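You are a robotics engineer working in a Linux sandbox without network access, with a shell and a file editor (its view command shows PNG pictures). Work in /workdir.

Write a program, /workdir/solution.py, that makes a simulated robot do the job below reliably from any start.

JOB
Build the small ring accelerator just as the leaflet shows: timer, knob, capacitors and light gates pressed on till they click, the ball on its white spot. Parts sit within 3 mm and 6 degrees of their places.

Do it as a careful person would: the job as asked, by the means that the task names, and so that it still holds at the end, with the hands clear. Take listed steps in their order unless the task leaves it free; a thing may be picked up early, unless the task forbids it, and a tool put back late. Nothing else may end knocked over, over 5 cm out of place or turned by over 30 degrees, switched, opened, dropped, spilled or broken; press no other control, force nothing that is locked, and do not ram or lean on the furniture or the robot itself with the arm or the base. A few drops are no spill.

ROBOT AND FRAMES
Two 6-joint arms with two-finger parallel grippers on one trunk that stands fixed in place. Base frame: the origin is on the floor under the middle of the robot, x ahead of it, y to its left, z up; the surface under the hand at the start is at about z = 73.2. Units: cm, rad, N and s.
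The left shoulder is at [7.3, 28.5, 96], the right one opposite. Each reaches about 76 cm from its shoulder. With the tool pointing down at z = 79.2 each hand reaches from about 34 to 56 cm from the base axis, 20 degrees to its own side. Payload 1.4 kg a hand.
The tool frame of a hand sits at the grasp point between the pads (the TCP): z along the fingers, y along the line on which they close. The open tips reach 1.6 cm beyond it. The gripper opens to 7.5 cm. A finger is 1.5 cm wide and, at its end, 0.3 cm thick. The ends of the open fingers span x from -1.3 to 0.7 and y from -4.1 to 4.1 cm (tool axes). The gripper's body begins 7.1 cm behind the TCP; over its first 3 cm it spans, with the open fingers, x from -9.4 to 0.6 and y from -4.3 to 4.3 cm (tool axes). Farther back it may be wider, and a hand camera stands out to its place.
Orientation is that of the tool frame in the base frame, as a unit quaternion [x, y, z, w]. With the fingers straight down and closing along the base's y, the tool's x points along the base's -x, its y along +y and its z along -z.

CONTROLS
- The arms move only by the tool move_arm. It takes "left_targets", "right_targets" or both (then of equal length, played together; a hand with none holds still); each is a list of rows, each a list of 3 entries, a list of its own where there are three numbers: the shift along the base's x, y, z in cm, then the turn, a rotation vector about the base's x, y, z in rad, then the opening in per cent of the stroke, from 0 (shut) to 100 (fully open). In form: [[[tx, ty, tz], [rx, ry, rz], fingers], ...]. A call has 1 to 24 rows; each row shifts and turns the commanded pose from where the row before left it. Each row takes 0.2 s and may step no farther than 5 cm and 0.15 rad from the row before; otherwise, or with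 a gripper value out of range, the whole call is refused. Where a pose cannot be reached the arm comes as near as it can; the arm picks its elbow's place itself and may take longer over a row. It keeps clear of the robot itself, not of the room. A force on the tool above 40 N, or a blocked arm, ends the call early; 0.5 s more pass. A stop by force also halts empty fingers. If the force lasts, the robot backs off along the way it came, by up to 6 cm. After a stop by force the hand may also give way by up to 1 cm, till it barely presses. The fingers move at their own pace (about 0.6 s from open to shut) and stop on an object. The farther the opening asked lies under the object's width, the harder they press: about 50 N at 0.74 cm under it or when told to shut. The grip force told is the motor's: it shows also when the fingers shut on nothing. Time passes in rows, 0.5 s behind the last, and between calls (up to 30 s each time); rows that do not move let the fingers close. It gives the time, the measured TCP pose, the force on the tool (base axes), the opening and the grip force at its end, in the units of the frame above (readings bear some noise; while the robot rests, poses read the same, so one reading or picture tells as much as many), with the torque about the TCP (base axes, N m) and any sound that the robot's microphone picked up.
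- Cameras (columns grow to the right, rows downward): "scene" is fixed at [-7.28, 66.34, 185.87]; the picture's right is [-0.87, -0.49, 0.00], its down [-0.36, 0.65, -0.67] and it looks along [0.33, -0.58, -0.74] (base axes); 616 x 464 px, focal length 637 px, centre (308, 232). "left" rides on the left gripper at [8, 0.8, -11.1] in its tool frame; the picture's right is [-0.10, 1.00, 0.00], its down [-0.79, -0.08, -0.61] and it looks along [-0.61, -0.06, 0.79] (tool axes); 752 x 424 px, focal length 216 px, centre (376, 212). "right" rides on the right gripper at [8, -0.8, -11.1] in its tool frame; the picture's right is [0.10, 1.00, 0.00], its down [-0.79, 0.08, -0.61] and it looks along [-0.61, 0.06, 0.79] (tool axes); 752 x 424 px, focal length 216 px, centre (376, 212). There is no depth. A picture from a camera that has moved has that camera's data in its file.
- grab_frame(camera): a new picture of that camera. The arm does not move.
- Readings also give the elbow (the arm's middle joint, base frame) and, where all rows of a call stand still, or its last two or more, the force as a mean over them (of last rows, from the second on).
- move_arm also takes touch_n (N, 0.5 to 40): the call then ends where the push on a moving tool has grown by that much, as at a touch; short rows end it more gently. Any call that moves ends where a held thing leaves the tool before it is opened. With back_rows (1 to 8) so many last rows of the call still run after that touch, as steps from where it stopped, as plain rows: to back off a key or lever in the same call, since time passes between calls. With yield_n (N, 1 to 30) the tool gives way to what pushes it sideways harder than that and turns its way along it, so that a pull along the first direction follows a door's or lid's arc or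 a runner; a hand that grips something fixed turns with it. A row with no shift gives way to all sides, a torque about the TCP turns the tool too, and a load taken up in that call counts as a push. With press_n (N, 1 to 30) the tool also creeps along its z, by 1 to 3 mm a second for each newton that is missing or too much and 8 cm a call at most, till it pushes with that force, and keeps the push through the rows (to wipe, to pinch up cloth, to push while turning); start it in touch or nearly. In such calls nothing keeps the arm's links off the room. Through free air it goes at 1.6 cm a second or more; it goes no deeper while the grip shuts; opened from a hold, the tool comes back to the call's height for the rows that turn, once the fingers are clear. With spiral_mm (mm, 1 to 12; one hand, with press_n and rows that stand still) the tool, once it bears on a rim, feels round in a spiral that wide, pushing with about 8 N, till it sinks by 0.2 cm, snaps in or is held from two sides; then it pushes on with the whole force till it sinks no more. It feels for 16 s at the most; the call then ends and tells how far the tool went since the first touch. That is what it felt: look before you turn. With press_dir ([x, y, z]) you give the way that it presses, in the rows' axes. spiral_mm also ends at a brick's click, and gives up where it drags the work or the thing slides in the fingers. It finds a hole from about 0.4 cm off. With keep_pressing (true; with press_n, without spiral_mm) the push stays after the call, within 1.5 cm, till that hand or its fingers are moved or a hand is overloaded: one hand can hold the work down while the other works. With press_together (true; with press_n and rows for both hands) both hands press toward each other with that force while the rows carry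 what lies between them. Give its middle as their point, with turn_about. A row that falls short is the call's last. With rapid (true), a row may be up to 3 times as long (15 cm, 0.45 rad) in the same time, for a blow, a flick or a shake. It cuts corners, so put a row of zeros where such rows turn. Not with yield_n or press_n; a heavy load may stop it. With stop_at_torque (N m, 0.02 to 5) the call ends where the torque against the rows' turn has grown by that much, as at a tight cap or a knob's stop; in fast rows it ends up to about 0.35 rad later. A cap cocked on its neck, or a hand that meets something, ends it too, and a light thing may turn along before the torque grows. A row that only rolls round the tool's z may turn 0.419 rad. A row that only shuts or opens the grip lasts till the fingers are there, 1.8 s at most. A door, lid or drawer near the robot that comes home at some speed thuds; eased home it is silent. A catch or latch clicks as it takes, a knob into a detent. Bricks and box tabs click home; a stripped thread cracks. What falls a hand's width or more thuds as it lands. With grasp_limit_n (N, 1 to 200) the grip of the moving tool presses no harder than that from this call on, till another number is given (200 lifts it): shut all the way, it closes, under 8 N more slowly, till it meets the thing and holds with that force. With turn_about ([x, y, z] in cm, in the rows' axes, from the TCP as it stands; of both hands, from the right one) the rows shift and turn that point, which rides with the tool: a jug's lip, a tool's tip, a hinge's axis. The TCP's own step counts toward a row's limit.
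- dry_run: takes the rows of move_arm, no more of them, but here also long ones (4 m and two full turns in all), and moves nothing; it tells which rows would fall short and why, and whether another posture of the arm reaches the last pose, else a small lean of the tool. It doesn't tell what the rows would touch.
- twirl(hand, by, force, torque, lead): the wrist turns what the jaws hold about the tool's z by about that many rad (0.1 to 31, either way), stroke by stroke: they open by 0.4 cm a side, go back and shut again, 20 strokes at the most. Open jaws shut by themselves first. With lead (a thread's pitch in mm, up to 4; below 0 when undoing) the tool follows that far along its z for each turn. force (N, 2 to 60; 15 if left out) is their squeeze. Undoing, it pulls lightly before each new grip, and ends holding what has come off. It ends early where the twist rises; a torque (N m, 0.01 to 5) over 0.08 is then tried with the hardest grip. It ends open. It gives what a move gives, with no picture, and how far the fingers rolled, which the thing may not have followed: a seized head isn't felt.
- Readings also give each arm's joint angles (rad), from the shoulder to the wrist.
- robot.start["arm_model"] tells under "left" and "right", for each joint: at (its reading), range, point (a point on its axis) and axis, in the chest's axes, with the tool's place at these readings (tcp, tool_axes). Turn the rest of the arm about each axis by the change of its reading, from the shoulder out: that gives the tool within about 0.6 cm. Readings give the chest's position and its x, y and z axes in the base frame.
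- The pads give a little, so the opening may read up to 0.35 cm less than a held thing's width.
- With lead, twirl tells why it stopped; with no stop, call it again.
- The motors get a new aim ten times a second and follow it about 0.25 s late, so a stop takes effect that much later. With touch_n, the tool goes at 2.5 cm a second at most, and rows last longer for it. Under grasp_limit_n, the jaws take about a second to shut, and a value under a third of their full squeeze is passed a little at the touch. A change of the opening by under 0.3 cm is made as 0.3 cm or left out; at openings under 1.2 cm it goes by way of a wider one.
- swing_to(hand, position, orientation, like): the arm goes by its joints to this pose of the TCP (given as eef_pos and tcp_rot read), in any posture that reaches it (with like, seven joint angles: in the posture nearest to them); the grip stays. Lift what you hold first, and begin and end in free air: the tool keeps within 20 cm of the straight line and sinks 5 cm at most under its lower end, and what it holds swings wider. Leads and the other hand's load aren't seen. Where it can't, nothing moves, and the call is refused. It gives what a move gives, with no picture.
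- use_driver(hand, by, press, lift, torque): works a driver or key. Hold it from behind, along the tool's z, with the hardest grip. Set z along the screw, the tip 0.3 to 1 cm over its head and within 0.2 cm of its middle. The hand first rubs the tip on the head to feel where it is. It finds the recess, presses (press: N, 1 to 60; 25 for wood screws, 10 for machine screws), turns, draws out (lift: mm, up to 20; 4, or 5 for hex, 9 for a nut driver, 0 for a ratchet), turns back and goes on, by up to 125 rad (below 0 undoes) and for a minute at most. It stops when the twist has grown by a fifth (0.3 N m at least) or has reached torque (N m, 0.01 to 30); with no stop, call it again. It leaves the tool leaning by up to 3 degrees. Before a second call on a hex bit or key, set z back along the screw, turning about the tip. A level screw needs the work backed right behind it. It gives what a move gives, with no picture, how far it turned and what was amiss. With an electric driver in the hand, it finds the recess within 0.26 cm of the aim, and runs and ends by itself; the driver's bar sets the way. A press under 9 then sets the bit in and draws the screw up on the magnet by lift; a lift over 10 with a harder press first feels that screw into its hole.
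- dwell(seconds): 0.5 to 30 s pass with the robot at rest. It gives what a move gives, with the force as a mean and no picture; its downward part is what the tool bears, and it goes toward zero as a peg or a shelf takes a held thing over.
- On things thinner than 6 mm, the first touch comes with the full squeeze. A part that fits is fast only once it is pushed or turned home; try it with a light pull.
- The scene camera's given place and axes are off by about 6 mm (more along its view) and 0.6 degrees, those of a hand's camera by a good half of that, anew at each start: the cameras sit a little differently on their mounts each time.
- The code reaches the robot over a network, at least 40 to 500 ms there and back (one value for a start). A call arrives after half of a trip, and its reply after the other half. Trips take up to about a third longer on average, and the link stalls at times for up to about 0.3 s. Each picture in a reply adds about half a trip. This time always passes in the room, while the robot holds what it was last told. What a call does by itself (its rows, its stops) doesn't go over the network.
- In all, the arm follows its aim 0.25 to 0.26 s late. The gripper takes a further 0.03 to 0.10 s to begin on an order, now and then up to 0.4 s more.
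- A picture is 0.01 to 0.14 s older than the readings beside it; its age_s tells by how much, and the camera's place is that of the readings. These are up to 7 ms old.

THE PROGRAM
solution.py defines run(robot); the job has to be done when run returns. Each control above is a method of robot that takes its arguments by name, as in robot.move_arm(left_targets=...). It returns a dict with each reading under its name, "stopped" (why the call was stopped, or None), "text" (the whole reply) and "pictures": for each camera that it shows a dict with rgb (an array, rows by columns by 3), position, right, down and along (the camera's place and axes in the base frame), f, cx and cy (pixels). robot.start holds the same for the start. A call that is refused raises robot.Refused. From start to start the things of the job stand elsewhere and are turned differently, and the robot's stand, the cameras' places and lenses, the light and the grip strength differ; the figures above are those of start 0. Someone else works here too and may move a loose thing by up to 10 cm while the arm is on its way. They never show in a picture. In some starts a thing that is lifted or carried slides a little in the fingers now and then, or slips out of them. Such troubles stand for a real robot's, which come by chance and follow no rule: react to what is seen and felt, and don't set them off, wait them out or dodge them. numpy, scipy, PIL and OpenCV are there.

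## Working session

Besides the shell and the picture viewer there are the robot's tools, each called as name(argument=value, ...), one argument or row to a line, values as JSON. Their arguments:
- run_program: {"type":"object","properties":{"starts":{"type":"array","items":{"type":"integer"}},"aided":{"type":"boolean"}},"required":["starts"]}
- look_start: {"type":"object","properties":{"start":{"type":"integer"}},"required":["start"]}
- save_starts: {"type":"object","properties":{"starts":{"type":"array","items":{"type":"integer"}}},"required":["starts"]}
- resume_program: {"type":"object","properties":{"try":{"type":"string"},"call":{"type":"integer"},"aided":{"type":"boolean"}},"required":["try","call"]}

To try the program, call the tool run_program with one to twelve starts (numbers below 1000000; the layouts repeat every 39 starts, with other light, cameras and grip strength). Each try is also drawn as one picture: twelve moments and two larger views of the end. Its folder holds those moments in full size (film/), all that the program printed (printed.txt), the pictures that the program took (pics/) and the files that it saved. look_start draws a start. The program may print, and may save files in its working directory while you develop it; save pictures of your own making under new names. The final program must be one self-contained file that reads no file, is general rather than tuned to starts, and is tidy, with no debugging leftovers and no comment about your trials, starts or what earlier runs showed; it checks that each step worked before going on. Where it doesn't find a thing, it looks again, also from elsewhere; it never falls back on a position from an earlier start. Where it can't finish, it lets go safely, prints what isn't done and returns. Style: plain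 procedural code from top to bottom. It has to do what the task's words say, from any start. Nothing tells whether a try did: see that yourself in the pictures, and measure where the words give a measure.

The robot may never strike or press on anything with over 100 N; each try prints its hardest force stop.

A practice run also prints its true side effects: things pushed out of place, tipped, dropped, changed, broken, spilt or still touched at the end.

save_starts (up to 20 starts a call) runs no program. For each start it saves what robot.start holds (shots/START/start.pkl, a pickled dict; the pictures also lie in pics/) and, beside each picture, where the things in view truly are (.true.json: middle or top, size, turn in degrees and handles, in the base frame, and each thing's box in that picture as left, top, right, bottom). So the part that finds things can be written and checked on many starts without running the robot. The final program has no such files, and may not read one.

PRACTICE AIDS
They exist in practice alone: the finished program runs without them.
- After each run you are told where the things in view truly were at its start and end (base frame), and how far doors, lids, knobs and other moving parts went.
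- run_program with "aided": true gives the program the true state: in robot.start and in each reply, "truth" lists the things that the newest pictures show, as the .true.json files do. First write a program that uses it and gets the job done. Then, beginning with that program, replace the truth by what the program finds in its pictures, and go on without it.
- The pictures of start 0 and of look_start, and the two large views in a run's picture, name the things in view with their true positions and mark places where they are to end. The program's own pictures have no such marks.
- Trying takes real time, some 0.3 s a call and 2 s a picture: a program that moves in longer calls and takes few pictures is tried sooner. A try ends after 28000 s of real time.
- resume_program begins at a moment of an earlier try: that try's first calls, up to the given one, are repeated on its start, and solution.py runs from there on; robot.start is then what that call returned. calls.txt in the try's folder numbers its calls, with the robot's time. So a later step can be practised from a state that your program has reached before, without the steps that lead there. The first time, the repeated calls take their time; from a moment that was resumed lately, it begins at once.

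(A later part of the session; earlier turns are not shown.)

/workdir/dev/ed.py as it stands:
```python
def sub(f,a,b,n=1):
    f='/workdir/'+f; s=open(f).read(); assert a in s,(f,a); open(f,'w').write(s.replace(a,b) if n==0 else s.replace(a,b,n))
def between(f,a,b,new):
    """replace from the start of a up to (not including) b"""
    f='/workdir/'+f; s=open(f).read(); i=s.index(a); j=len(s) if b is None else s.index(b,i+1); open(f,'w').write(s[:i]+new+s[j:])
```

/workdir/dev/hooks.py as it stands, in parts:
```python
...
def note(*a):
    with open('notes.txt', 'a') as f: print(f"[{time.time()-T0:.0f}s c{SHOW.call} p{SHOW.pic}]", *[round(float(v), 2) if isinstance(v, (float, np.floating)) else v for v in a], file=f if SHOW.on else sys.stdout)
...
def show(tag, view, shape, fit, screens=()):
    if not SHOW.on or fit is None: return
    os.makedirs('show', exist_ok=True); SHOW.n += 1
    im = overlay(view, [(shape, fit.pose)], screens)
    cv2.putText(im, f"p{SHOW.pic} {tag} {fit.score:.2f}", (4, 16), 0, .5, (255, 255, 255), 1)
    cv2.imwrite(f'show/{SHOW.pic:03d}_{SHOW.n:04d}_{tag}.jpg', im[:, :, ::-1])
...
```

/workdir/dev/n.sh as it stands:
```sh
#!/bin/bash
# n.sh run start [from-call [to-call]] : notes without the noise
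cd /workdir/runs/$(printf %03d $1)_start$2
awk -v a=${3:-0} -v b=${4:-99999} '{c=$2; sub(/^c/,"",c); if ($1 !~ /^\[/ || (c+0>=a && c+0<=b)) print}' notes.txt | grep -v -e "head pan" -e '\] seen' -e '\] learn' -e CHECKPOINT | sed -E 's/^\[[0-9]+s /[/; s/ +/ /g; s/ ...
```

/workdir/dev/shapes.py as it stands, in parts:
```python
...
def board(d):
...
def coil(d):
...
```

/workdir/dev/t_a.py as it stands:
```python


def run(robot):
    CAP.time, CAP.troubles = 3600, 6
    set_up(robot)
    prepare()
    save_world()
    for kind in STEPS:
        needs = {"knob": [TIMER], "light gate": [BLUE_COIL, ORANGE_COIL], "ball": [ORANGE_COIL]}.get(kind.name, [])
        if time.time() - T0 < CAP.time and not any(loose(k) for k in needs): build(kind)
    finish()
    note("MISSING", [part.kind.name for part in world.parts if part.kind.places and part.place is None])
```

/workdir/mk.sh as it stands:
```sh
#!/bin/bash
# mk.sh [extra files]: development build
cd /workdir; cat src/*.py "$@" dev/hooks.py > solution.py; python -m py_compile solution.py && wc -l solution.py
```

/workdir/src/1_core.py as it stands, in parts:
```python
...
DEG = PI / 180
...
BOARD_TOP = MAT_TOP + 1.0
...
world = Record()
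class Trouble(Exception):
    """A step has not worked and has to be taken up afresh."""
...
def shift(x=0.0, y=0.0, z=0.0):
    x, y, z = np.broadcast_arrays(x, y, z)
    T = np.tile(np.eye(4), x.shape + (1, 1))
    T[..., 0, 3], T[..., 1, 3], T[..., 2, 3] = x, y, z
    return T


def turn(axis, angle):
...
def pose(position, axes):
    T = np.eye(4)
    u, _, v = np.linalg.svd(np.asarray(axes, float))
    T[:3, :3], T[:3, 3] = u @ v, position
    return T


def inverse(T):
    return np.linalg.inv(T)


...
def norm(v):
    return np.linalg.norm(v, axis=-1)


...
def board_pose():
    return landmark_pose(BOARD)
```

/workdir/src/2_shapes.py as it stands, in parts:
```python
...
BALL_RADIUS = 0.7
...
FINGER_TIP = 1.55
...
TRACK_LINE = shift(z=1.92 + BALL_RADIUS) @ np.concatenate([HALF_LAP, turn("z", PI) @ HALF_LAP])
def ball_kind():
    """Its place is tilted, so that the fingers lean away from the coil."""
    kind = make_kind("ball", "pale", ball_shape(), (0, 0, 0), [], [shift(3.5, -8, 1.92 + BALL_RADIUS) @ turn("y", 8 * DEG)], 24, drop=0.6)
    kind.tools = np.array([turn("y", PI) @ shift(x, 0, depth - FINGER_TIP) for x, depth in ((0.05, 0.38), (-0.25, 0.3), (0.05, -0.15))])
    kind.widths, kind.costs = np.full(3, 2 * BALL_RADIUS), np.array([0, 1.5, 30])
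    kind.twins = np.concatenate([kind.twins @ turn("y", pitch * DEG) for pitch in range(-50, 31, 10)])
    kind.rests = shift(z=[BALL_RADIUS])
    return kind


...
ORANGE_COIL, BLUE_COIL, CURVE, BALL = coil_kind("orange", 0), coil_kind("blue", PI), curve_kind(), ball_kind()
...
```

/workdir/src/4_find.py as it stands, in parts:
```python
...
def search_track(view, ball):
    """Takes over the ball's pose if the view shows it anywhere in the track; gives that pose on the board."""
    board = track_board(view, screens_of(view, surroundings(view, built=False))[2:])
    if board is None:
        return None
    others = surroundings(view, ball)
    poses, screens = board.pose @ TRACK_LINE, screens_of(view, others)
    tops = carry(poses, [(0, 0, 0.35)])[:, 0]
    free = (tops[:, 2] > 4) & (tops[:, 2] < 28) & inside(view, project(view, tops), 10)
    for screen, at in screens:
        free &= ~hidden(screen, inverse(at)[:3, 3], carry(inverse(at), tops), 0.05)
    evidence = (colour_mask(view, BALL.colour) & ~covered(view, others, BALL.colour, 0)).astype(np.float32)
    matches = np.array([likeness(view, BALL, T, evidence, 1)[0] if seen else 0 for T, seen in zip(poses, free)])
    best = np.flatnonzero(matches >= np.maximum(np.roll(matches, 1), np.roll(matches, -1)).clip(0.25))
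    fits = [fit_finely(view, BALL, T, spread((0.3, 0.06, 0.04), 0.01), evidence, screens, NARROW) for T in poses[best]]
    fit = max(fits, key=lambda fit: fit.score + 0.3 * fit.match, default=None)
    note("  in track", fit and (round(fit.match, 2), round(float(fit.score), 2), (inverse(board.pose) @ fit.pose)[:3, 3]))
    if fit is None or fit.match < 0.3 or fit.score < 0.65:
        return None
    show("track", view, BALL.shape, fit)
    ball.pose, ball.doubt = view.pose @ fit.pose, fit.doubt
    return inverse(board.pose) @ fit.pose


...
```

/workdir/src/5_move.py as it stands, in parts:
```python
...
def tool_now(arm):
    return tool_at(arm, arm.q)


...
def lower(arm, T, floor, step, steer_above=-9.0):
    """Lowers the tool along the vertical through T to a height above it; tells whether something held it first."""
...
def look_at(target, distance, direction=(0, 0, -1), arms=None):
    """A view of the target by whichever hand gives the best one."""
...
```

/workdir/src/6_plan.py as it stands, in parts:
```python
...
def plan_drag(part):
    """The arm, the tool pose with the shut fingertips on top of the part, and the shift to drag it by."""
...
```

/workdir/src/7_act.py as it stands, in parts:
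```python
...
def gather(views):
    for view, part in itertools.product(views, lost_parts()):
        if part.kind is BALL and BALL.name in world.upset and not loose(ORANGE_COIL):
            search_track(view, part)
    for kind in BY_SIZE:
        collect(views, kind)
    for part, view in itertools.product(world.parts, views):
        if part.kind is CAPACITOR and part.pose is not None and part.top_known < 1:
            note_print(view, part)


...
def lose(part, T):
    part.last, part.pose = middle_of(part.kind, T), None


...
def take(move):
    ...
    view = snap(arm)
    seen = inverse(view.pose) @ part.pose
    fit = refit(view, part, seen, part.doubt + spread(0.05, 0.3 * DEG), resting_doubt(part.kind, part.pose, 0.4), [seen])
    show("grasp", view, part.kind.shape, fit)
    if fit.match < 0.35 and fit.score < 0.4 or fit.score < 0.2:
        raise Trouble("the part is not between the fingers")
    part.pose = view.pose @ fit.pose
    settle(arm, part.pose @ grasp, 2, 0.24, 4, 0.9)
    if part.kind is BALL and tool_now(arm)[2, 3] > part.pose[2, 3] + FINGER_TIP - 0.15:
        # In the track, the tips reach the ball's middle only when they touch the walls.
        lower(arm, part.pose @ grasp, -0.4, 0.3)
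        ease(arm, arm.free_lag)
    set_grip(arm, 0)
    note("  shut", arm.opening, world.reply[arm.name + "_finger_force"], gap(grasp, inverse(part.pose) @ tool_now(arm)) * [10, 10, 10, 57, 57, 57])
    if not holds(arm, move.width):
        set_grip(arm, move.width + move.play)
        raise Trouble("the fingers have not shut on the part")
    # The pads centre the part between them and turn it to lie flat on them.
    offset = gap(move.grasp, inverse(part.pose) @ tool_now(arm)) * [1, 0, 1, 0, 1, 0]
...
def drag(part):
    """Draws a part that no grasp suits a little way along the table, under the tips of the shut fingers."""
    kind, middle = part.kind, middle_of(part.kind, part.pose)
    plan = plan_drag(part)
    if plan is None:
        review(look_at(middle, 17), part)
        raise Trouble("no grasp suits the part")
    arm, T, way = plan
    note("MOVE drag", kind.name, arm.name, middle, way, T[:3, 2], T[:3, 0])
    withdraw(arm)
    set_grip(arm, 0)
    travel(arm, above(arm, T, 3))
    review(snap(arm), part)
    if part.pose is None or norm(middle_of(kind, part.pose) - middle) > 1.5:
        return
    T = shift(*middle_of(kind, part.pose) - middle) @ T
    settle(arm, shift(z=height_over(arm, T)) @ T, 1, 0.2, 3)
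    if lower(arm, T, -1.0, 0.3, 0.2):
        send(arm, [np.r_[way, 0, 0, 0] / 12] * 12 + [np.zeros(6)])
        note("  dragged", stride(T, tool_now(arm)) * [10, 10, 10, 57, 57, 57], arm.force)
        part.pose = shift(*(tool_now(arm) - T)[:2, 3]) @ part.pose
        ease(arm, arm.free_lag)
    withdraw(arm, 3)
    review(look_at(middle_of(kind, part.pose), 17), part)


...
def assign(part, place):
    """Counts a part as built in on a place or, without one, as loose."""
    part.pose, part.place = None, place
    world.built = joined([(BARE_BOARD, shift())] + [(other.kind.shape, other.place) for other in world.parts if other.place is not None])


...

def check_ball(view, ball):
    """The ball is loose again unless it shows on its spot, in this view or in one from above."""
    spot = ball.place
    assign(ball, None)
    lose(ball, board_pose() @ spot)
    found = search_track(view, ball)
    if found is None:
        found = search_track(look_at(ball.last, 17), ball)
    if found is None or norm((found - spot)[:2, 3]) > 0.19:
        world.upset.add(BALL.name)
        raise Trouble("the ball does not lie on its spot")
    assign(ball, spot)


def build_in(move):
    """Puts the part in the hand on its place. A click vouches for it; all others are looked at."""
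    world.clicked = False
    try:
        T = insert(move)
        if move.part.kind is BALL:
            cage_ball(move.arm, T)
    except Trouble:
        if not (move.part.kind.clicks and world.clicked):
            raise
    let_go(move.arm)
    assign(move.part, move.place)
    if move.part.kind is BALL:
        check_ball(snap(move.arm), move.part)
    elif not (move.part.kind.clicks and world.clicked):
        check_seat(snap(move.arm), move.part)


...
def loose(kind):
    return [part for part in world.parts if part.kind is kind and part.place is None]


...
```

View /workdir/v/a.png

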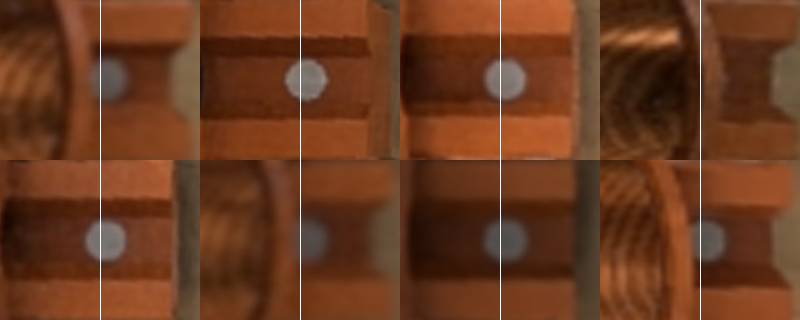

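```bash
cd /workdir/dev; cat > e1.py <<'E'
from ed import *
sub('src/2_shapes.py','[shift(3.5, -8, 1.92 + BALL_RADIUS) @ turn("y", 8 * DEG)], 24, drop=0.6)','[shift(3.65, -8, 1.92 + BALL_RADIUS) @ turn("y", 4 * DEG)], 24, drop=0.6)')
sub('src/2_shapes.py','((0.05, 0.38), (-0.25, 0.3), (0.05, -0.15))','((0.05, 0.28), (-0.25, 0.25), (0.05, -0.15))')
between('src/4_find.py','''    fit = max(fits, key=lambda fit: fit.score + 0.3''','''    show("track"''','''    for fit, place in zip(fits, TRACK_LINE[best]):
        # Gleams on the grey track look much like the ball; near its spot the track is orange.
        fit.score += 0.12 * (norm((place - BALL.places[0])[:2, 3]) < 1.3)
    fit = max(fits, key=lambda fit: fit.score + 0.3 * fit.match, default=None)
    note("  in track", fit and (round(fit.match, 2), round(float(fit.score), 2), (inverse(board.pose) @ fit.pose)[:3, 3]))
    if fit is None or fit.match < 0.3 or fit.score < 0.65:
        return None
''')
between('src/7_act.py','def check_ball','def build_in','''def check_ball(view, ball):
    """The ball is loose again unless it shows on its spot, in this view or else in one from the side."""
    spot = ball.place
    assign(ball, None)
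    lose(ball, board_pose() @ spot)
    for side in (0, 1, -1):
        found = search_track(look_at(ball.last, 17, 0.6 * side * board_pose()[:3, 1] - [0, 0, 1]) if side else view, ball)
        if found is not None and norm((found - spot)[:2, 3]) < 0.17:
            return assign(ball, spot)
        if found is not None and side:
            break
    world.upset.add(BALL.name)
    raise Trouble("the ball does not lie on its spot")


''')
sub('src/7_act.py','if part.kind is BALL and tool_now(arm)[2, 3] > part.pose[2, 3] + FINGER_TIP - 0.15:','if part.kind is BALL and part.pose[2, 3] > BOARD_TOP + 2:')
sub('src/7_act.py','''        if part.kind is BALL and BALL.name in world.upset and not loose(ORANGE_COIL):''','''        if part.kind is BALL and BALL.name in world.upset and not loose(ORANGE_COIL):''')
E
python e1.py; cd ..; ./mk.sh dev/t_a.py; dev/n.sh 17 41 104 142 | grep -v -e lower -e rise -e settle | cut -c1-150;  dev/n.sh 17 47 238 254 | grep -v -e lower -e rise -e settle | cut -c1-150; dev/n.sh 17 39 127 166 | grep -v -e rise | cut -c1-150
```

```text
2590 solution.py
[c108 p34] in track (0.5, 0.7, array([2.9, -7.9, 2.6]))
[c108 p34] TROUBLE the ball does not lie on its spot
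[c110 p34] MOVE drag ball left [39.7 -5.0 76.8 ] [1.0 -5.9 0. ] [0.0 -0.2 -0.9] [0.2 0.9 -0.2]
[c114 p35] in track (0.5, 0.7, array([3.0, -7.9, 2.6]))
[c130 p35] dragged [4.3 -17.4 -5.9 8.4 2.1 2.4] [-3.6 6.3 9.7]
[c140 p36] in track (0.6, 0.7, array([3.9, -7.9, 2.6]))
[c140 p36] MOVE ball left [38.8 -5.0 76.8 ] 1.4 1.0 to [39.2 -5.0 77.4] True 34.5 [-0. 0. -1.]
[c142 p37] in track (0.5, 0.7, array([3.9, -7.9, 2.6]))
[c240 p53] in track (0.6, 0.8, array([3.3, -8.0, 2.6]))
[c240 p53] AGAIN
[c240 p53] MOVE ball right [24.0 -13.8 76.8] 1.4 1.0 to [24.0 -13.8 77.4] True 34.1 [0. -0. -1.]
[c244 p54] in track (0.7, 0.6, array([3.3, -8.0, 2.6]))
[c244 p54] recheck ball True 0.7 0.6 [-0.0 0.2 -1.9 0.0 -0.0 0.0]
[c244 p54] TROUBLE the grasp does not suit the part as it lies
[c246 p54] MOVE drag ball left [24.0 -13.7 76.6] [5.6 2.0 0. ] [-0.1 -0.1 -0.9] [-0.9 -0.2 0.2]
[c250 p55] in track None
[c250 p55] recheck ball True 0.5 0.7 [-0.0 0.3 1.5 -0.0 -0.0 -0. ]
[c250 p55] in track None
[c252 p56] in track (0.5, 0.8, array([3.3 , -8.0, 2.6]))
[c252 p56] MOVE ball right [24.0 -13.6 76.9 ] 1.4 1.0 to [24.0 -13.8 77.4] True 34.8 [0. 0. -1.]
[c127 p38] in track (0.5, 0.7, array([3.6 , -8.0, 2.6]))
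[c127 p38] AGAIN
[c127 p38] MOVE ball right [32.2 -36.8 76.8] 1.4 1.0 to [32.2 -36.8 77.4] True 33.5 [-0. -0. -1.]
[c129 p39] in track (0.5, 0.8, array([3.5, -8.0, 2.6]))
[c129 p39] lower [-0.4 -1.6 -49.7 0.5 -0.3 -0.2] lag [0. 0. 0.] [1.1 -0.9 -0.1]
[c130 p39] lower [-0.4 1.0 -20.3 0.2 -0.1 0.4] lag [-0.4 1.1 -0.4] [0.1 0.1 0.5]
[c131 p39] lower [-0.8 0.4 -8.7 0.0 0.3 -0.0] lag [-1.2 1.5 -0.9] [-0.3 0.2 0.7]
[c133 p40] refit 0.5 0.6 [0.0 0.0 0.0 -0. 0. 0. ] free -0.0 [-0.7 0.1 -1.2 -0.0 -0.2 0. ]
[c133 p40] lower [0.3 -1.3 -1.0 -0.0 -0.0 -0.2] lag [0. 0. 0.] [-0.2 0.1 0.3]
[c134 p40] lower [0.7 -0.3 1.9 -0.1 -0.1 -0.0] lag [0.7 -0.3 -0.0] [-0.4 0.3 1.5]
[c135 p40] lower [0.4 -0.2 1.6 -0.1 -0.1 -0.0] lag [1.1 -0.5 -2.4] [-1.6 0.6 1.7]
[c136 p40] lower [0.4 0.0 1.9 -0.0 -0.0 -0.0] lag [1.6 -0.5 -4.4] [-0.8 -0.7 7.1]
[c137 p40] lower [0.1 -0.6 1.9 -0.0 -0.0 -0.1] lag [1.7 -1.2 -6.5] [-1.7 -0.3 7.7]
[c140 p40] shut 1.2 49.9 [-0.5 -0.2 1.4 -0.0 0.3 -0.0]
[c142 p41] refit 0.5 0.7 [0.1 0.1 0.7 0.0 -0.0 0.0] free -0.1 [-0.0 0.1 1.0 0.0 -0.0 0. ]
[c142 p41] settle [-1.8 2.6 -9.3 0.5 0.3 0.4]
[c143 p41] lower [1.0 -0.7 -18.4 -0.1 -0.1 -0.1 ] lag [0. 0. 0.] [-0.2 -0.3 0.8]
[c144 p41] lower [-0.7 -0.3 -13.3 -0.0 0.1 0.0] lag [-0.7 -0.3 0.1] [0. -0.5 -0.5]
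[c146 p42] refit 0.5 0.7 [0.0 0.2 0.8 0.0 -0.0 0.0] free -0.1 [-0.2 0.2 1.3 0.0 0.0 0.0]
[c146 p42] settle [1. -1.4 -2.2 -0.1 0.1 0. ]
[c147 p42] settle [1.4 -0.9 0.9 -0.2 -0.1 -0.0]
[c148 p42] settle [-2.1 -0.1 0.2 0.1 0.0 -0. ]
[c149 p42] lower [-0.1 0.1 -8.7 0.0 -0.2 0.1] lag [0. 0. 0.] [1.6 0.8 -0.7]
[c150 p42] lower [-1.4 0.0 -6.9 0.1 0.2 -0.0] lag [-1.4 0.0 -1.1] [2. -0.8 -0.1]
[c151 p42] lower [0.7 0.7 -4.7 0.0 0.1 -0.1] lag [-0.7 0.8 -1.9] [-0.6 0.4 -0.1]
[c152 p42] lower [0.7 0.1 -1.9 0.0 -0.0 -0.1] lag [0.0 0.9 -2.0] [-0.8 -0.1 2.1]
[c153 p42] lower [1.0 0.5 -1.6 0.0 -0.1 0. ] lag [1.1 1.5 -4.8] [-0.3 0.6 3.9]
[c154 p42] lower [0.8 0.0 -1.4 -0.0 -0.4 -0.1] lag [1.9 1.6 -7.7] [-0.3 -0.2 4.1]
[c155 p42] lower [0.2 0.4 -1.1 -0.1 -0.2 0.0] lag [2.1 2.0 -10.5] [-1.7 0.4 6.1]
[c156 p42] held at [-0.3 0.0 -0.7 -0.0 -0.0 -0.0] False
[c157 p42] settle [1.0 0.4 0. -0.2 -0.3 0.1]
[c158 p42] settle [0.8 -0.4 -0.0 -0.1 -0.4 0.1]
[c161 p42] caged 1.6 [0.2 -0.1 -1.2 -0.0 -0.0 -0.0]
[c166 p43] in track (0.5, 0.6, array([3.6, -8. , 2.6]))
[c166 p43] AGAIN
[c166 p43] MOVE ball right [32.2 -36.8 76.8] 1.4 1.0 to [32.2 -36.8 77.4] True 33.5 [-0. -0. -1.]
```

```bash
cd /workdir/dev; cat > e1.py <<'E'
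from ed import *
sub('src/2_shapes.py','''((0.05, 0.28), (-0.25, 0.25), (0.05, -0.15))])
    kind.widths, kind.costs = np.full(3, 2 * BALL_RADIUS), np.array([0, 1.5, 30])''','''((0.05, 0.28), (-0.25, 0.25), (0.05, -0.35), (-0.4, -0.35))])
    kind.widths, kind.costs = np.full(4, 2 * BALL_RADIUS), np.array([0, 1.5, 30, 36])''')
sub('src/2_shapes.py','''"""Its place is tilted, so that the fingers lean away from the coil."""''','''"""Its place is tilted, so that the fingers lean away from the coil. The last two grasps take it from the track."""''')
sub('src/7_act.py','lower(arm, part.pose @ grasp, -0.4, 0.3)','lower(arm, part.pose @ grasp, -0.7, 0.3)')
sub('src/7_act.py','    plan = plan_drag(part)\n','    plan = None if kind is BALL else plan_drag(part)\n')
E
python e1.py; cd ..; ./mk.sh dev/t_a.py
```

```text
2590 solution.py
```

run_program(
  starts=[81,82,86,87,89,90,91,92,94,95,96,97],
  aided=true,
)

```text
start 81: the program ran to its end; ended at 1050 s after 825 calls; force stops 0; side effects: none; picture: runs/018_start81/film.png
truly, at the start (base frame, cm): ring board middle [39.0, -23.2, 74.7], turned -94.0 degrees; track curve middle [28.8, 8.0, 74.5], turned -1.0 degrees; track curve middle [36.3, 5.5, 74.5], turned -2.0 degrees; track curve middle [44.9, 7.1, 74.5], turned -12.0 degrees; track curve middle [56.5, 7.7, 74.5], turned 177.0 degrees; orange coil stage middle [27.4, -68.0, 75.6], turned 69.0 degrees; blue coil stage middle [32.3, -47.8, 75.6], turned 0.0 degrees; lock clip middle [47.9, 20.3, 74.9], turned 88.0 degrees; lock clip middle [30.0, 21.1, 74.9], turned -5.0 degrees; lock clip middle [25.4, 27.3, 74.7], turned 168.0 degrees; lock clip middle [22.6, -0.1, 74.9], turned 88.0 degrees; lock clip middle [46.1, 26.4,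 74.8], turned -148.0 degrees; lock clip middle [64.2, 25.2, 74.7], turned 82.0 degrees; running ball middle [47.6, -53.1, 73.9], turned 107.0 degrees; light gate middle [49.9, -60.9, 73.9], turned -69.0 degrees; light gate middle [45.3, -70.6, 73.9], turned 142.0 degrees
truly, at the end (base frame, cm): ring board middle [39.0, -23.2, 74.7], turned -94.0 degrees; track curve middle [33.3, -32.8, 75.6], turned -139.0 degrees; track curve middle [43.3, -33.4, 75.6], turned -49.0 degrees; track curve middle [34.7, -12.9, 75.6], turned 131.0 degrees; track curve middle [44.7, -13.5, 75.6], turned 41.0 degrees; orange coil stage middle [30.3, -22.5, 76.7], turned -94.0 degrees; blue coil stage middle [47.7, -23.8, 76.7], turned 86.0 degrees; lock clip middle [40.0, -7.5, 76.6], turned -4.0 degrees; lock clip middle [37.9, -38.8, 76.6], turned -4.0 degrees; lock clip middle [49.3, -28.9, 76.6], turned 85.0 degrees; lock clip middle [28.0, -27.4, 76.6], turned 86.0 degrees; lock clip middle [28.7, -17.4, 76.6], turned 87.0 degrees; lock clip middle [50.0, -18.9, 76.6], turned -94.0 degrees; light gate middle [31.2, -19.2, 78.3], turned 86.0 degrees; light gate middle [46.8, -27.1, 78.3], turned -95.0 degrees; film capacitor middle [38.5, -30.8, 76.0], turned -95.0 degrees

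start 82: the program ran to its end; ended at 1033 s after 864 calls; force stops 0; side effects: none; picture: runs/018_start82/film.png
truly, at the start (base frame, cm): ring board middle [41.2, -23.7, 74.7], turned -92.0 degrees; track curve middle [23.9, 3.7, 74.5], turned 179.0 degrees; track curve middle [33.7, 9.4, 74.5], turned -160.0 degrees; track curve middle [46.9, 7.6, 74.5], turned -3.0 degrees; track curve middle [58.8, 4.4, 74.5], turned -143.0 degrees; orange coil stage middle [31.6, -67.2, 75.6], turned -20.0 degrees; blue coil stage middle [27.4, -49.7, 75.6], turned -88.0 degrees; lock clip middle [25.6, 23.1, 74.9], turned -73.0 degrees; lock clip middle [40.0, 22.9, 74.9], turned -111.0 degrees; lock clip middle [34.6, 26.0, 74.8], turned 150.0 degrees; lock clip middle [51.2, 22.8, 74.9], turned -36.0 degrees; lock clip middle [51.3, 28.8, 74.7], turned 165.0 degrees; lock clip middle [58.6, 22.4, 74.9], turned 58.0 degrees; running ball middle [40.6, -70.0, 73.9], turned -163.0 degrees; light gate middle [52.2, -54.2, 73.9], turned -43.0 degrees; light gate middle [58.7, -54.8, 73.9], turned 54.0 degrees
truly, at the end (base frame, cm): ring board middle [41.2, -23.7, 74.7], turned -92.0 degrees; track curve middle [46.5, -13.8, 75.6], turned 43.0 degrees; track curve middle [45.8, -33.8, 75.6], turned -47.0 degrees; track curve middle [35.8, -33.5, 75.6], turned -137.0 degrees; track curve middle [36.5, -13.5, 75.6], turned 133.0 degrees; orange coil stage middle [32.5, -23.4, 76.7], turned -92.0 degrees; blue coil stage middle [49.9, -23.9, 76.7], turned 88.0 degrees; lock clip middle [40.6, -39.4, 76.6], turned -2.0 degrees; lock clip middle [30.6, -18.3, 76.6], turned 88.0 degrees; lock clip middle [52.1, -19.0, 76.6], turned -92.0 degrees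; lock clip middle [41.7, -7.9, 76.6], turned 178.0 degrees; lock clip middle [51.7, -29.0, 76.6], turned 88.0 degrees; lock clip middle [30.3, -28.3, 76.6], turned 88.0 degrees; light gate middle [33.3, -20.0, 78.3], turned 89.0 degrees; light gate middle [49.1, -27.3, 78.3], turned 88.0 degrees; film capacitor middle [41.5, -16.1, 76.1], turned -91.0 degrees

start 86: the program ran to its end; ended at 1144 s after 978 calls; force stops 0; side effects: none; picture: runs/018_start86/film.png
truly, at the start (base frame, cm): ring board middle [33.0, -9.7, 74.7], turned -86.0 degrees; track curve middle [21.0, 28.8, 74.5], turned 9.0 degrees; track curve middle [31.5, 30.1, 74.5], turned 1.0 degrees; track curve middle [39.7, 38.1, 74.5], turned 175.0 degrees; track curve middle [49.4, 42.9, 74.5], turned 161.0 degrees; orange coil stage middle [55.2, -28.8, 75.6], turned 59.0 degrees; blue coil stage middle [19.3, -37.3, 75.6], turned -112.0 degrees; lock clip middle [26.9, 43.5, 74.9], turned -88.0 degrees; lock clip middle [46.9, 21.2, 74.9], turned 76.0 degrees; lock clip middle [32.4, 44.4, 74.9], turned -87.0 degrees; lock clip middle [36.2, 53.6, 74.7], turned 12.0 degrees; lock clip middle [51.7, 3.3, 74.9], turned -25.0 degrees; lock clip middle [66.1, 27.3, 74.7], turned -14.0 degrees; running ball middle [26.1, -46.9, 73.9], turned 47.0 degrees; light gate middle [57.9, -39.4, 73.7], turned 111.0 degrees; light gate middle [52.7, -47.8, 73.9], turned -139.0 degrees
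truly, at the end (base frame, cm): ring board middle [33.0, -9.7, 74.7], turned -86.0 degrees; track curve middle [27.4, -0.1, 75.6], turned 139.0 degrees; track curve middle [37.3, 0.6, 75.6], turned 49.0 degrees; track curve middle [38.8, -19.3, 75.6], turned -41.0 degrees; track curve middle [28.8, -20.1, 75.6], turned -131.0 degrees; orange coil stage middle [24.4, -10.4, 76.7], turned -86.0 degrees; blue coil stage middle [41.7, -9.1, 76.7], turned 94.0 degrees; lock clip middle [43.4, -4.0, 76.6], turned 94.0 degrees; lock clip middle [22.7, -15.5, 76.6], turned 94.0 degrees; lock clip middle [22.0, -5.5, 76.6], turned -84.0 degrees; lock clip middle [34.2, -25.4, 76.6], turned 4.0 degrees; lock clip middle [31.9, 6.0, 76.6], turned -176.0 degrees; lock clip middle [44.1, -13.9, 76.6], turned -86.0 degrees; light gate middle [24.8, -6.9, 78.3], turned -86.0 degrees; light gate middle [41.3, -12.5, 78.3], turned 94.0 degrees; film capacitor middle [33.6, -17.3, 76.0], turned -86.0 degrees

start 87: the program ran to its end; ended at 1241 s after 947 calls; force stops 0; side effects: none; picture: runs/018_start87/film.png
truly, at the start (base frame, cm): ring board middle [46.1, -15.4, 74.7], turned 0.0 degrees; track curve middle [33.2, 13.2, 74.5], turned -8.0 degrees; track curve middle [41.3, 10.5, 74.5], turned -2.0 degrees; track curve middle [52.6, 10.2, 74.5], turned 1.0 degrees; track curve middle [64.3, 15.2, 74.5], turned -29.0 degrees; orange coil stage middle [60.0, -40.9, 75.6], turned -99.0 degrees; blue coil stage middle [35.5, -39.8, 75.6], turned 176.0 degrees; lock clip middle [50.4, 33.9, 74.7], turned -94.0 degrees; lock clip middle [39.4, 24.4, 74.9], turned 177.0 degrees; lock clip middle [40.3, 32.6, 74.7], turned -110.0 degrees;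 lock clip middle [49.7, 23.6, 74.9], turned -159.0 degrees; lock clip middle [29.5, 28.4, 74.9], turned 126.0 degrees; lock clip middle [35.0, 29.5, 74.9], turned 112.0 degrees; running ball middle [57.7, -67.0, 73.9], turned -137.0 degrees; light gate middle [50.3, -45.3, 73.9], turned 116.0 degrees; light gate middle [39.3, -32.9, 73.9], turned 157.0 degrees
truly, at the end (base frame, cm): ring board middle [45.7, -15.8, 74.7], turned -2.0 degrees; track curve middle [55.5, -21.2, 75.6], turned -47.0 degrees; track curve middle [35.9, -10.5, 75.6], turned 133.0 degrees; track curve middle [35.6, -20.5, 75.6], turned -137.0 degrees; track curve middle [55.9, -11.2, 75.6], turned 43.0 degrees; orange coil stage middle [45.4, -24.5, 76.7], turned -3.0 degrees; blue coil stage middle [46.0, -7.1, 76.7], turned 178.0 degrees; lock clip middle [61.4, -16.4, 76.6], turned 88.0 degrees; lock clip middle [30.0, -15.3, 76.6], turned 88.0 degrees; lock clip middle [40.4, -26.3, 76.6], turned 177.0 degrees; lock clip middle [41.1, -5.0, 76.6], turned 178.0 degrees; lock clip middle [50.4, -26.7, 76.6], turned -2.0 degrees; lock clip middle [51.1, -5.3, 76.6], turned 178.0 degrees; light gate middle [49.4, -7.9, 78.3], turned 179.0 degrees; light gate middle [42.1, -23.6, 78.3], turned 177.0 degrees; film capacitor middle [53.3, -16.1, 76.0], turned 178.0 degrees

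start 89: the program ran to its end; ended at 1122 s after 902 calls; force stops 0; side effects: none; picture: runs/018_start89/film.png
truly, at the start (base frame, cm): ring board middle [38.3, -29.8, 74.7], turned -90.0 degrees; track curve middle [21.5, -0.3, 74.5], turned -163.0 degrees; track curve middle [31.0, 4.9, 74.5], turned 0.0 degrees; track curve middle [39.0, 0.0, 74.5], turned -7.0 degrees; track curve middle [47.1, 0.6, 74.5], turned -3.0 degrees; orange coil stage middle [40.7, -56.6, 75.6], turned -170.0 degrees; blue coil stage middle [23.0, -59.9, 75.6], turned -100.0 degrees; lock clip middle [41.6, 13.3, 74.9], turned 165.0 degrees; lock clip middle [18.4, 21.1, 74.8], turned -49.0 degrees; lock clip middle [31.9, 17.2, 74.9], turned 119.0 degrees; lock clip middle [59.0, -3.8, 74.7], turned 112.0 degrees; lock clip middle [30.9, 23.7, 74.7], turned -65.0 degrees; lock clip middle [50.8, 18.5, 74.9], turned -56.0 degrees; running ball middle [55.3, -52.3, 73.9], turned 87.0 degrees; light gate middle [53.8, -69.8, 73.9], turned 31.0 degrees; light gate middle [20.2, -46.6, 73.9], turned 83.0 degrees
truly, at the end (base frame, cm): ring board middle [38.3, -29.9, 74.7], turned -90.0 degrees; track curve middle [33.3, -39.9, 75.6], turned -135.0 degrees; track curve middle [43.3, -19.9, 75.6], turned 45.0 degrees; track curve middle [43.3, -39.9, 75.6], turned -45.0 degrees; track curve middle [33.3, -19.9, 75.6], turned 135.0 degrees; orange coil stage middle [29.6, -29.9, 76.7], turned -91.0 degrees; blue coil stage middle [46.9, -29.9, 76.7], turned 90.0 degrees; lock clip middle [27.6, -34.9, 76.6], turned -90.0 degrees; lock clip middle [49.0, -34.9, 76.6], turned -89.0 degrees; lock clip middle [49.0, -24.9, 76.6], turned -90.0 degrees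; lock clip middle [38.3, -45.6, 76.6], turned -1.0 degrees; lock clip middle [27.7, -24.9, 76.6], turned 90.0 degrees; lock clip middle [38.3, -14.2, 76.6], turned 180.0 degrees; light gate middle [46.2, -33.3, 78.3], turned -90.0 degrees; light gate middle [30.3, -26.5, 78.3], turned -90.0 degrees; film capacitor middle [38.3, -37.4, 76.0], turned 90.0 degrees

start 90: the program ran to its end; ended at 1213 s after 914 calls; force stops 0; side effects: none; picture: runs/018_start90/film.png
truly, at the start (base frame, cm): ring board middle [36.5, -31.1, 74.7], turned 4.0 degrees; track curve middle [23.6, 4.9, 74.5], turned -1.0 degrees; track curve middle [31.8, -1.3, 74.5], turned 4.0 degrees; track curve middle [39.6, -4.5, 74.5], turned 2.0 degrees; track curve middle [47.7, 10.4, 74.5], turned -97.0 degrees; orange coil stage middle [37.3, -58.3, 75.6], turned 160.0 degrees; blue coil stage middle [24.3, -79.3, 75.6], turned -113.0 degrees; lock clip middle [18.1, 10.8, 74.9], turned 94.0 degrees; lock clip middle [58.4, -11.1, 74.7], turned -155.0 degrees; lock clip middle [23.6, 16.2, 74.8], turned 178.0 degrees; lock clip middle [32.9, -13.2, 74.9], turned -9.0 degrees; lock clip middle [34.4, 17.1, 74.8], turned -123.0 degrees; lock clip middle [35.8, 12.5, 74.9], turned -176.0 degrees; running ball middle [38.4, -82.7, 73.9], turned -92.0 degrees; light gate middle [19.4, -59.1, 73.9], turned -73.0 degrees; light gate middle [39.7, -71.3, 73.9], turned 77.0 degrees
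truly, at the end (base frame, cm): ring board middle [36.5, -31.1, 74.7], turned 4.0 degrees; track curve middle [46.1, -25.3, 75.6], turned 49.0 degrees; track curve middle [46.8, -35.3, 75.6], turned -41.0 degrees; track curve middle [26.9, -36.9, 75.6], turned -131.0 degrees; track curve middle [26.1, -26.9, 75.6], turned 139.0 degrees; orange coil stage middle [37.1, -39.8, 76.7], turned 4.0 degrees; blue coil stage middle [35.8, -22.5, 76.7], turned -176.0 degrees; lock clip middle [20.8, -32.3, 76.6], turned 94.0 degrees; lock clip middle [52.1, -29.9, 76.6], turned -87.0 degrees; lock clip middle [40.7, -20.1, 76.6], turned -175.0 degrees; lock clip middle [42.3, -41.4, 76.6], turned 4.0 degrees; lock clip middle [32.3, -42.2, 76.6], turned -176.0 degrees; lock clip middle [30.7, -20.8, 76.6], turned -175.0 degrees; running ball middle [40.6, -38.8, 76.9], turned 12.0 degrees; light gate middle [39.3, -22.9, 78.3], turned -176.0 degrees; light gate middle [33.7, -39.4, 78.3], turned 5.0 degrees

start 91: the program ran to its end; ended at 1372 s after 904 calls; force stops 0; side effects: none; picture: runs/018_start91/film.png
truly, at the start (base frame, cm): ring board middle [36.2, -19.5, 74.7], turned -90.0 degrees; track curve middle [22.6, 13.4, 74.5], turned 15.0 degrees; track curve middle [31.3, 10.5, 74.5], turned -2.0 degrees; track curve middle [39.4, 10.3, 74.5], turned 6.0 degrees; track curve middle [47.6, 9.7, 74.5], turned -2.0 degrees; orange coil stage middle [26.4, -51.8, 75.6], turned 140.0 degrees; blue coil stage middle [21.0, -64.6, 75.6], turned -89.0 degrees; lock clip middle [44.6, 24.6, 74.9], turned 145.0 degrees; lock clip middle [22.9, 30.0, 74.9], turned -80.0 degrees; lock clip middle [57.2, 26.8, 74.7], turned -100.0 degrees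; lock clip middle [50.5, 29.1, 74.9], turned 10.0 degrees; lock clip middle [57.2, 12.0, 74.7], turned -97.0 degrees; lock clip middle [35.4, 24.8, 74.9], turned -1.0 degrees; running ball middle [39.2, -55.4, 73.9], turned -34.0 degrees; light gate middle [46.3, -68.8, 73.9], turned -106.0 degrees; light gate middle [46.8, -46.1, 73.9], turned -178.0 degrees
truly, at the end (base frame, cm): ring board middle [36.2, -19.5, 74.7], turned -90.0 degrees; track curve middle [41.3, -29.5, 75.6], turned -45.0 degrees; track curve middle [31.3, -29.5, 75.6], turned -135.0 degrees; track curve middle [31.3, -9.5, 75.6], turned 135.0 degrees; track curve middle [41.3, -9.5, 75.6], turned 45.0 degrees; orange coil stage middle [27.6, -19.5, 76.7], turned -90.0 degrees; blue coil stage middle [44.9, -19.5, 76.7], turned 90.0 degrees; lock clip middle [25.5, -24.5, 76.6], turned -90.0 degrees; lock clip middle [46.9, -24.5, 76.6], turned -90.0 degrees; lock clip middle [46.9, -14.5, 76.6], turned -90.0 degrees; lock clip middle [36.2, -35.2, 76.6], turned -179.0 degrees; lock clip middle [36.3, -3.8, 76.6], turned -180.0 degrees; lock clip middle [25.6, -14.5, 76.6], turned 90.0 degrees; light gate middle [44.3, -22.9, 78.3], turned -90.0 degrees; light gate middle [28.3, -16.1, 78.3], turned 89.0 degrees; film capacitor middle [36.2, -11.9, 76.0], turned -90.0 degrees

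start 92: the program ran to its end; ended at 1459 s after 1019 calls; force stops 0; side effects: none; picture: runs/018_start92/film.png
truly, at the start (base frame, cm): ring board middle [38.0, -26.5, 74.7], turned -90.0 degrees; track curve middle [27.9, 3.1, 74.5], turned -6.0 degrees; track curve middle [36.7, 3.5, 74.5], turned -2.0 degrees; track curve middle [44.6, 0.5, 74.5], turned 2.0 degrees; track curve middle [54.9, 4.0, 74.5], turned 2.0 degrees; orange coil stage middle [38.7, -54.7, 75.6], turned -77.0 degrees; blue coil stage middle [28.8, -52.4, 75.6], turned -86.0 degrees; lock clip middle [24.0, 14.9, 74.9], turned -3.0 degrees; lock clip middle [41.2, 15.0, 74.9], turned -146.0 degrees; lock clip middle [57.4, 26.7, 74.7], turned 78.0 degrees; lock clip middle [63.3, 4.3, 74.7], turned -33.0 degrees; lock clip middle [63.7, -1.2, 74.7], turned -106.0 degrees; lock clip middle [48.0, 19.0, 74.9], turned 4.0 degrees; light gate middle [40.2, -73.8, 73.9], turned 54.0 degrees; light gate middle [57.8, -64.7, 73.9], turned 148.0 degrees; film capacitor middle [28.8, -67.1, 74.3], turned 61.0 degrees
truly, at the end (base frame, cm): ring board middle [38.1, -26.5, 74.7], turned -90.0 degrees; track curve middle [33.1, -36.5, 75.6], turned -135.0 degrees; track curve middle [43.0, -36.5, 75.6], turned -45.0 degrees; track curve middle [43.1, -16.5, 75.6], turned 45.0 degrees; track curve middle [33.1, -16.6, 75.6], turned 135.0 degrees; orange coil stage middle [29.4, -26.6, 76.7], turned -90.0 degrees; blue coil stage middle [46.7, -26.5, 76.7], turned 90.0 degrees; lock clip middle [48.8, -21.5, 76.6], turned -90.0 degrees; lock clip middle [38.1, -10.9, 76.6], turned 180.0 degrees; lock clip middle [27.4, -21.5, 76.6], turned -90.0 degrees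; lock clip middle [27.4, -31.5, 76.6], turned 90.0 degrees; lock clip middle [38.1, -42.2, 76.6], turned 180.0 degrees; lock clip middle [48.7, -31.5, 76.6], turned 90.0 degrees; light gate middle [46.1, -29.9, 78.3], turned -89.0 degrees; light gate middle [30.1, -23.2, 78.3], turned 91.0 degrees; film capacitor middle [38.1, -34.1, 76.0], turned -90.0 degrees

start 94: the program ran to its end; ended at 1633 s after 1224 calls; force stops 1, the hardest at 40 N; side effects: none; picture: runs/018_start94/film.png
truly, at the start (base frame, cm): ring board middle [45.6, 6.4, 74.7], turned 0.0 degrees; track curve middle [30.5, 30.7, 74.5], turned 6.0 degrees; track curve middle [40.4, 39.6, 74.5], turned 1.0 degrees; track curve middle [48.1, 38.6, 74.5], turned 5.0 degrees; track curve middle [61.0, 42.8, 74.5], turned 172.0 degrees; orange coil stage middle [48.3, -36.1, 75.6], turned 157.0 degrees; blue coil stage middle [41.8, -15.0, 75.6], turned -118.0 degrees; lock clip middle [52.8, 25.9, 74.9], turned 174.0 degrees; lock clip middle [41.0, 24.7, 74.9], turned -99.0 degrees; lock clip middle [67.9, 55.2, 74.7], turned 44.0 degrees; lock clip middle [52.3, 54.6, 74.9], turned 109.0 degrees; lock clip middle [45.3, 59.2, 74.9], turned -175.0 degrees; lock clip middle [33.2, 42.2, 74.9], turned 80.0 degrees; running ball middle [53.2, -27.5, 73.9], turned 164.0 degrees; light gate middle [64.1, -15.4, 73.9], turned -167.0 degrees; light gate middle [62.3, -25.6, 73.9], turned 136.0 degrees
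truly, at the end (base frame, cm): ring board middle [45.7, 6.4, 74.7], turned 0.0 degrees; track curve middle [35.6, 11.4, 75.6], turned 135.0 degrees; track curve middle [55.7, 11.5, 75.6], turned 45.0 degrees; track curve middle [35.7, 1.3, 75.6], turned -134.0 degrees; track curve middle [55.7, 1.5, 75.6], turned -45.0 degrees; orange coil stage middle [45.7, -2.3, 76.7], turned 1.0 degrees; blue coil stage middle [45.6, 15.1, 76.7], turned -179.0 degrees; lock clip middle [30.0, 6.2, 76.6], turned -89.0 degrees; lock clip middle [40.6, 17.0, 76.6], turned -180.0 degrees; lock clip middle [68.6, 57.2, 74.7], turned 68.0 degrees; lock clip middle [40.8, -4.4, 76.6], turned -179.0 degrees; lock clip middle [50.7, -4.3, 76.6], turned 0.0 degrees; lock clip middle [50.6, 17.1, 76.6], turned 180.0 degrees; running ball middle [49.3, -1.5, 76.9], turned 63.0 degrees; light gate middle [49.0, 14.4, 78.3], turned 1.0 degrees; light gate middle [42.3, -1.6, 78.3], turned -180.0 degrees

start 95: the program ran to its end; ended at 1200 s after 916 calls; force stops 0; side effects: none; picture: runs/018_start95/film.png
truly, at the start (base frame, cm): ring board middle [37.7, -15.6, 74.7], turned -91.0 degrees; track curve middle [23.5, 14.0, 74.5], turned 7.0 degrees; track curve middle [32.6, 13.9, 74.5], turned 0.0 degrees; track curve middle [40.1, 15.7, 74.5], turned 5.0 degrees; track curve middle [57.4, 15.2, 74.4], turned -8.0 degrees; orange coil stage middle [20.5, -50.4, 75.6], turned 163.0 degrees; blue coil stage middle [35.2, -42.0, 75.6], turned -33.0 degrees; lock clip middle [23.6, 31.4, 74.9], turned 179.0 degrees; lock clip middle [51.5, 30.3, 74.9], turned 79.0 degrees; lock clip middle [58.5, 34.6, 74.7], turned -143.0 degrees; lock clip middle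 [31.6, 28.7, 74.9], turned -152.0 degrees; lock clip middle [38.3, 31.4, 74.9], turned -138.0 degrees; running ball middle [28.6, -63.4, 73.9], turned 68.0 degrees; light gate middle [35.0, -59.0, 73.9], turned 89.0 degrees; light gate middle [22.1, -62.2, 73.9], turned 37.0 degrees; film capacitor middle [36.9, -64.7, 74.3], turned -90.0 degrees
truly, at the end (base frame, cm): ring board middle [37.8, -15.6, 74.7], turned -91.0 degrees; track curve middle [42.6, -25.7, 75.6], turned -46.0 degrees; track curve middle [33.0, -5.5, 75.6], turned 134.0 degrees; track curve middle [43.0, -5.7, 75.6], turned 44.0 degrees; track curve middle [32.5, -25.4, 75.6], turned -136.0 degrees; orange coil stage middle [29.1, -15.3, 76.7], turned -91.0 degrees; blue coil stage middle [46.4, -15.8, 76.7], turned 89.0 degrees; lock clip middle [48.3, -20.8, 76.6], turned 89.0 degrees; lock clip middle [37.4, -31.3, 76.6], turned -1.0 degrees; lock clip middle [26.9, -20.4, 76.6], turned 89.0 degrees; lock clip middle [48.6, -10.8, 76.6], turned 89.0 degrees; lock clip middle [38.1, 0.1, 76.6], turned 179.0 degrees; lock clip middle [27.2, -10.3, 76.6], turned -91.0 degrees; light gate middle [29.8, -11.9, 78.3], turned 89.0 degrees; light gate middle [45.7, -19.2, 78.3], turned 90.0 degrees; film capacitor middle [37.6, -23.2, 76.0], turned 89.0 degrees

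start 96: the program ran to its end; ended at 1156 s after 937 calls; force stops 0; side effects: none; picture: runs/018_start96/film.png
truly, at the start (base frame, cm): ring board middle [36.0, -25.0, 74.7], turned -4.0 degrees; track curve middle [23.2, 0.4, 74.5], turned -5.0 degrees; track curve middle [32.3, -0.3, 74.5], turned -2.0 degrees; track curve middle [39.6, 0.5, 74.5], turned 2.0 degrees; track curve middle [48.2, -1.3, 74.5], turned -2.0 degrees; orange coil stage middle [29.9, -57.0, 75.6], turned -176.0 degrees; blue coil stage middle [48.9, -49.6, 75.6], turned -88.0 degrees; lock clip middle [20.6, 12.0, 74.9], turned 54.0 degrees; lock clip middle [53.1, 11.5, 74.9], turned -57.0 degrees; lock clip middle [25.7, 12.9, 74.9], turned -67.0 degrees; lock clip middle [36.1, 23.4, 74.7], turned 9.0 degrees; lock clip middle [35.3, 14.8, 74.9], turned 5.0 degrees; lock clip middle [58.0, 17.4, 74.7], turned 145.0 degrees; running ball middle [40.0, -66.8, 73.9], turned -163.0 degrees; light gate middle [22.1, -43.1, 73.9], turned -144.0 degrees; light gate middle [20.4, -59.1, 73.9], turned -127.0 degrees
truly, at the end (base frame, cm): ring board middle [36.2, -25.1, 74.7], turned -4.0 degrees; track curve middle [45.9, -30.7, 75.6], turned -49.0 degrees; track curve middle [26.6, -19.5, 75.6], turned 132.0 degrees; track curve middle [25.9, -29.4, 75.6], turned -139.0 degrees; track curve middle [46.5, -20.7, 75.6], turned 41.0 degrees; orange coil stage middle [35.6, -33.8, 76.7], turned -3.0 degrees; blue coil stage middle [36.8, -16.4, 76.7], turned 177.0 degrees; lock clip middle [20.5, -24.0, 76.6], turned 86.0 degrees; lock clip middle [51.9, -26.1, 76.6], turned 87.0 degrees; lock clip middle [40.5, -36.1, 76.6], turned -3.0 degrees;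 lock clip middle [30.5, -35.5, 76.6], turned 176.0 degrees; lock clip middle [31.9, -14.1, 76.6], turned -3.0 degrees; lock clip middle [41.9, -14.7, 76.6], turned -4.0 degrees; running ball middle [39.2, -33.3, 76.9], turned 66.0 degrees; light gate middle [40.1, -17.3, 78.3], turned -3.0 degrees; light gate middle [32.2, -32.9, 78.3], turned 177.0 degrees

start 97: the program ran to its end; ended at 1280 s after 1092 calls; force stops 0; side effects: none; picture: runs/018_start97/film.png
truly, at the start (base frame, cm): ring board middle [33.4, -29.7, 74.7], turned -91.0 degrees; track curve middle [24.2, 1.2, 74.5], turned -170.0 degrees; track curve middle [51.1, 23.2, 74.4], turned 161.0 degrees; track curve middle [38.4, -3.8, 74.5], turned -54.0 degrees; track curve middle [57.6, 5.6, 74.4], turned -173.0 degrees; orange coil stage middle [39.3, -55.8, 75.6], turned -81.0 degrees; blue coil stage middle [24.3, -56.1, 75.6], turned -169.0 degrees; lock clip middle [28.7, 19.4, 74.9], turned 132.0 degrees; lock clip middle [43.1, 6.6, 74.9], turned 67.0 degrees; lock clip middle [19.8, 13.9, 74.9], turned 26.0 degrees; lock clip middle [52.5, -8.3, 74.9], turned -10.0 degrees; lock clip middle [32.6, 6.3, 74.9], turned 38.0 degrees; lock clip middle [31.9, 11.8, 74.9], turned -67.0 degrees; running ball middle [31.8, -64.4, 73.9], turned -140.0 degrees; light gate middle [58.4, -78.1, 73.7], turned 131.0 degrees; light gate middle [50.5, -43.7, 73.9], turned -21.0 degrees
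truly, at the end (base frame, cm): ring board middle [33.4, -29.7, 74.7], turned -91.0 degrees; track curve middle [38.6, -19.8, 75.6], turned 44.0 degrees; track curve middle [28.2, -39.7, 75.6], turned -136.0 degrees; track curve middle [38.2, -39.8, 75.6], turned -46.0 degrees; track curve middle [28.6, -19.6, 75.6], turned 134.0 degrees; orange coil stage middle [24.7, -29.6, 76.7], turned -91.0 degrees; blue coil stage middle [42.1, -29.9, 76.7], turned 89.0 degrees; lock clip middle [44.0, -34.9, 76.6], turned 89.0 degrees; lock clip middle [33.8, -14.0, 76.6], turned -1.0 degrees; lock clip middle [22.8, -24.6, 76.6], turned 89.0 degrees; lock clip middle [44.2, -25.0, 76.6], turned -92.0 degrees; lock clip middle [33.0, -45.5, 76.6], turned 179.0 degrees; lock clip middle [22.6, -34.6, 76.6], turned -91.0 degrees; light gate middle [41.4, -33.3, 78.3], turned 89.0 degrees; light gate middle [25.5, -26.2, 78.3], turned 88.0 degrees; film capacitor middle [33.6, -22.1, 76.0], turned -92.0 degrees
```

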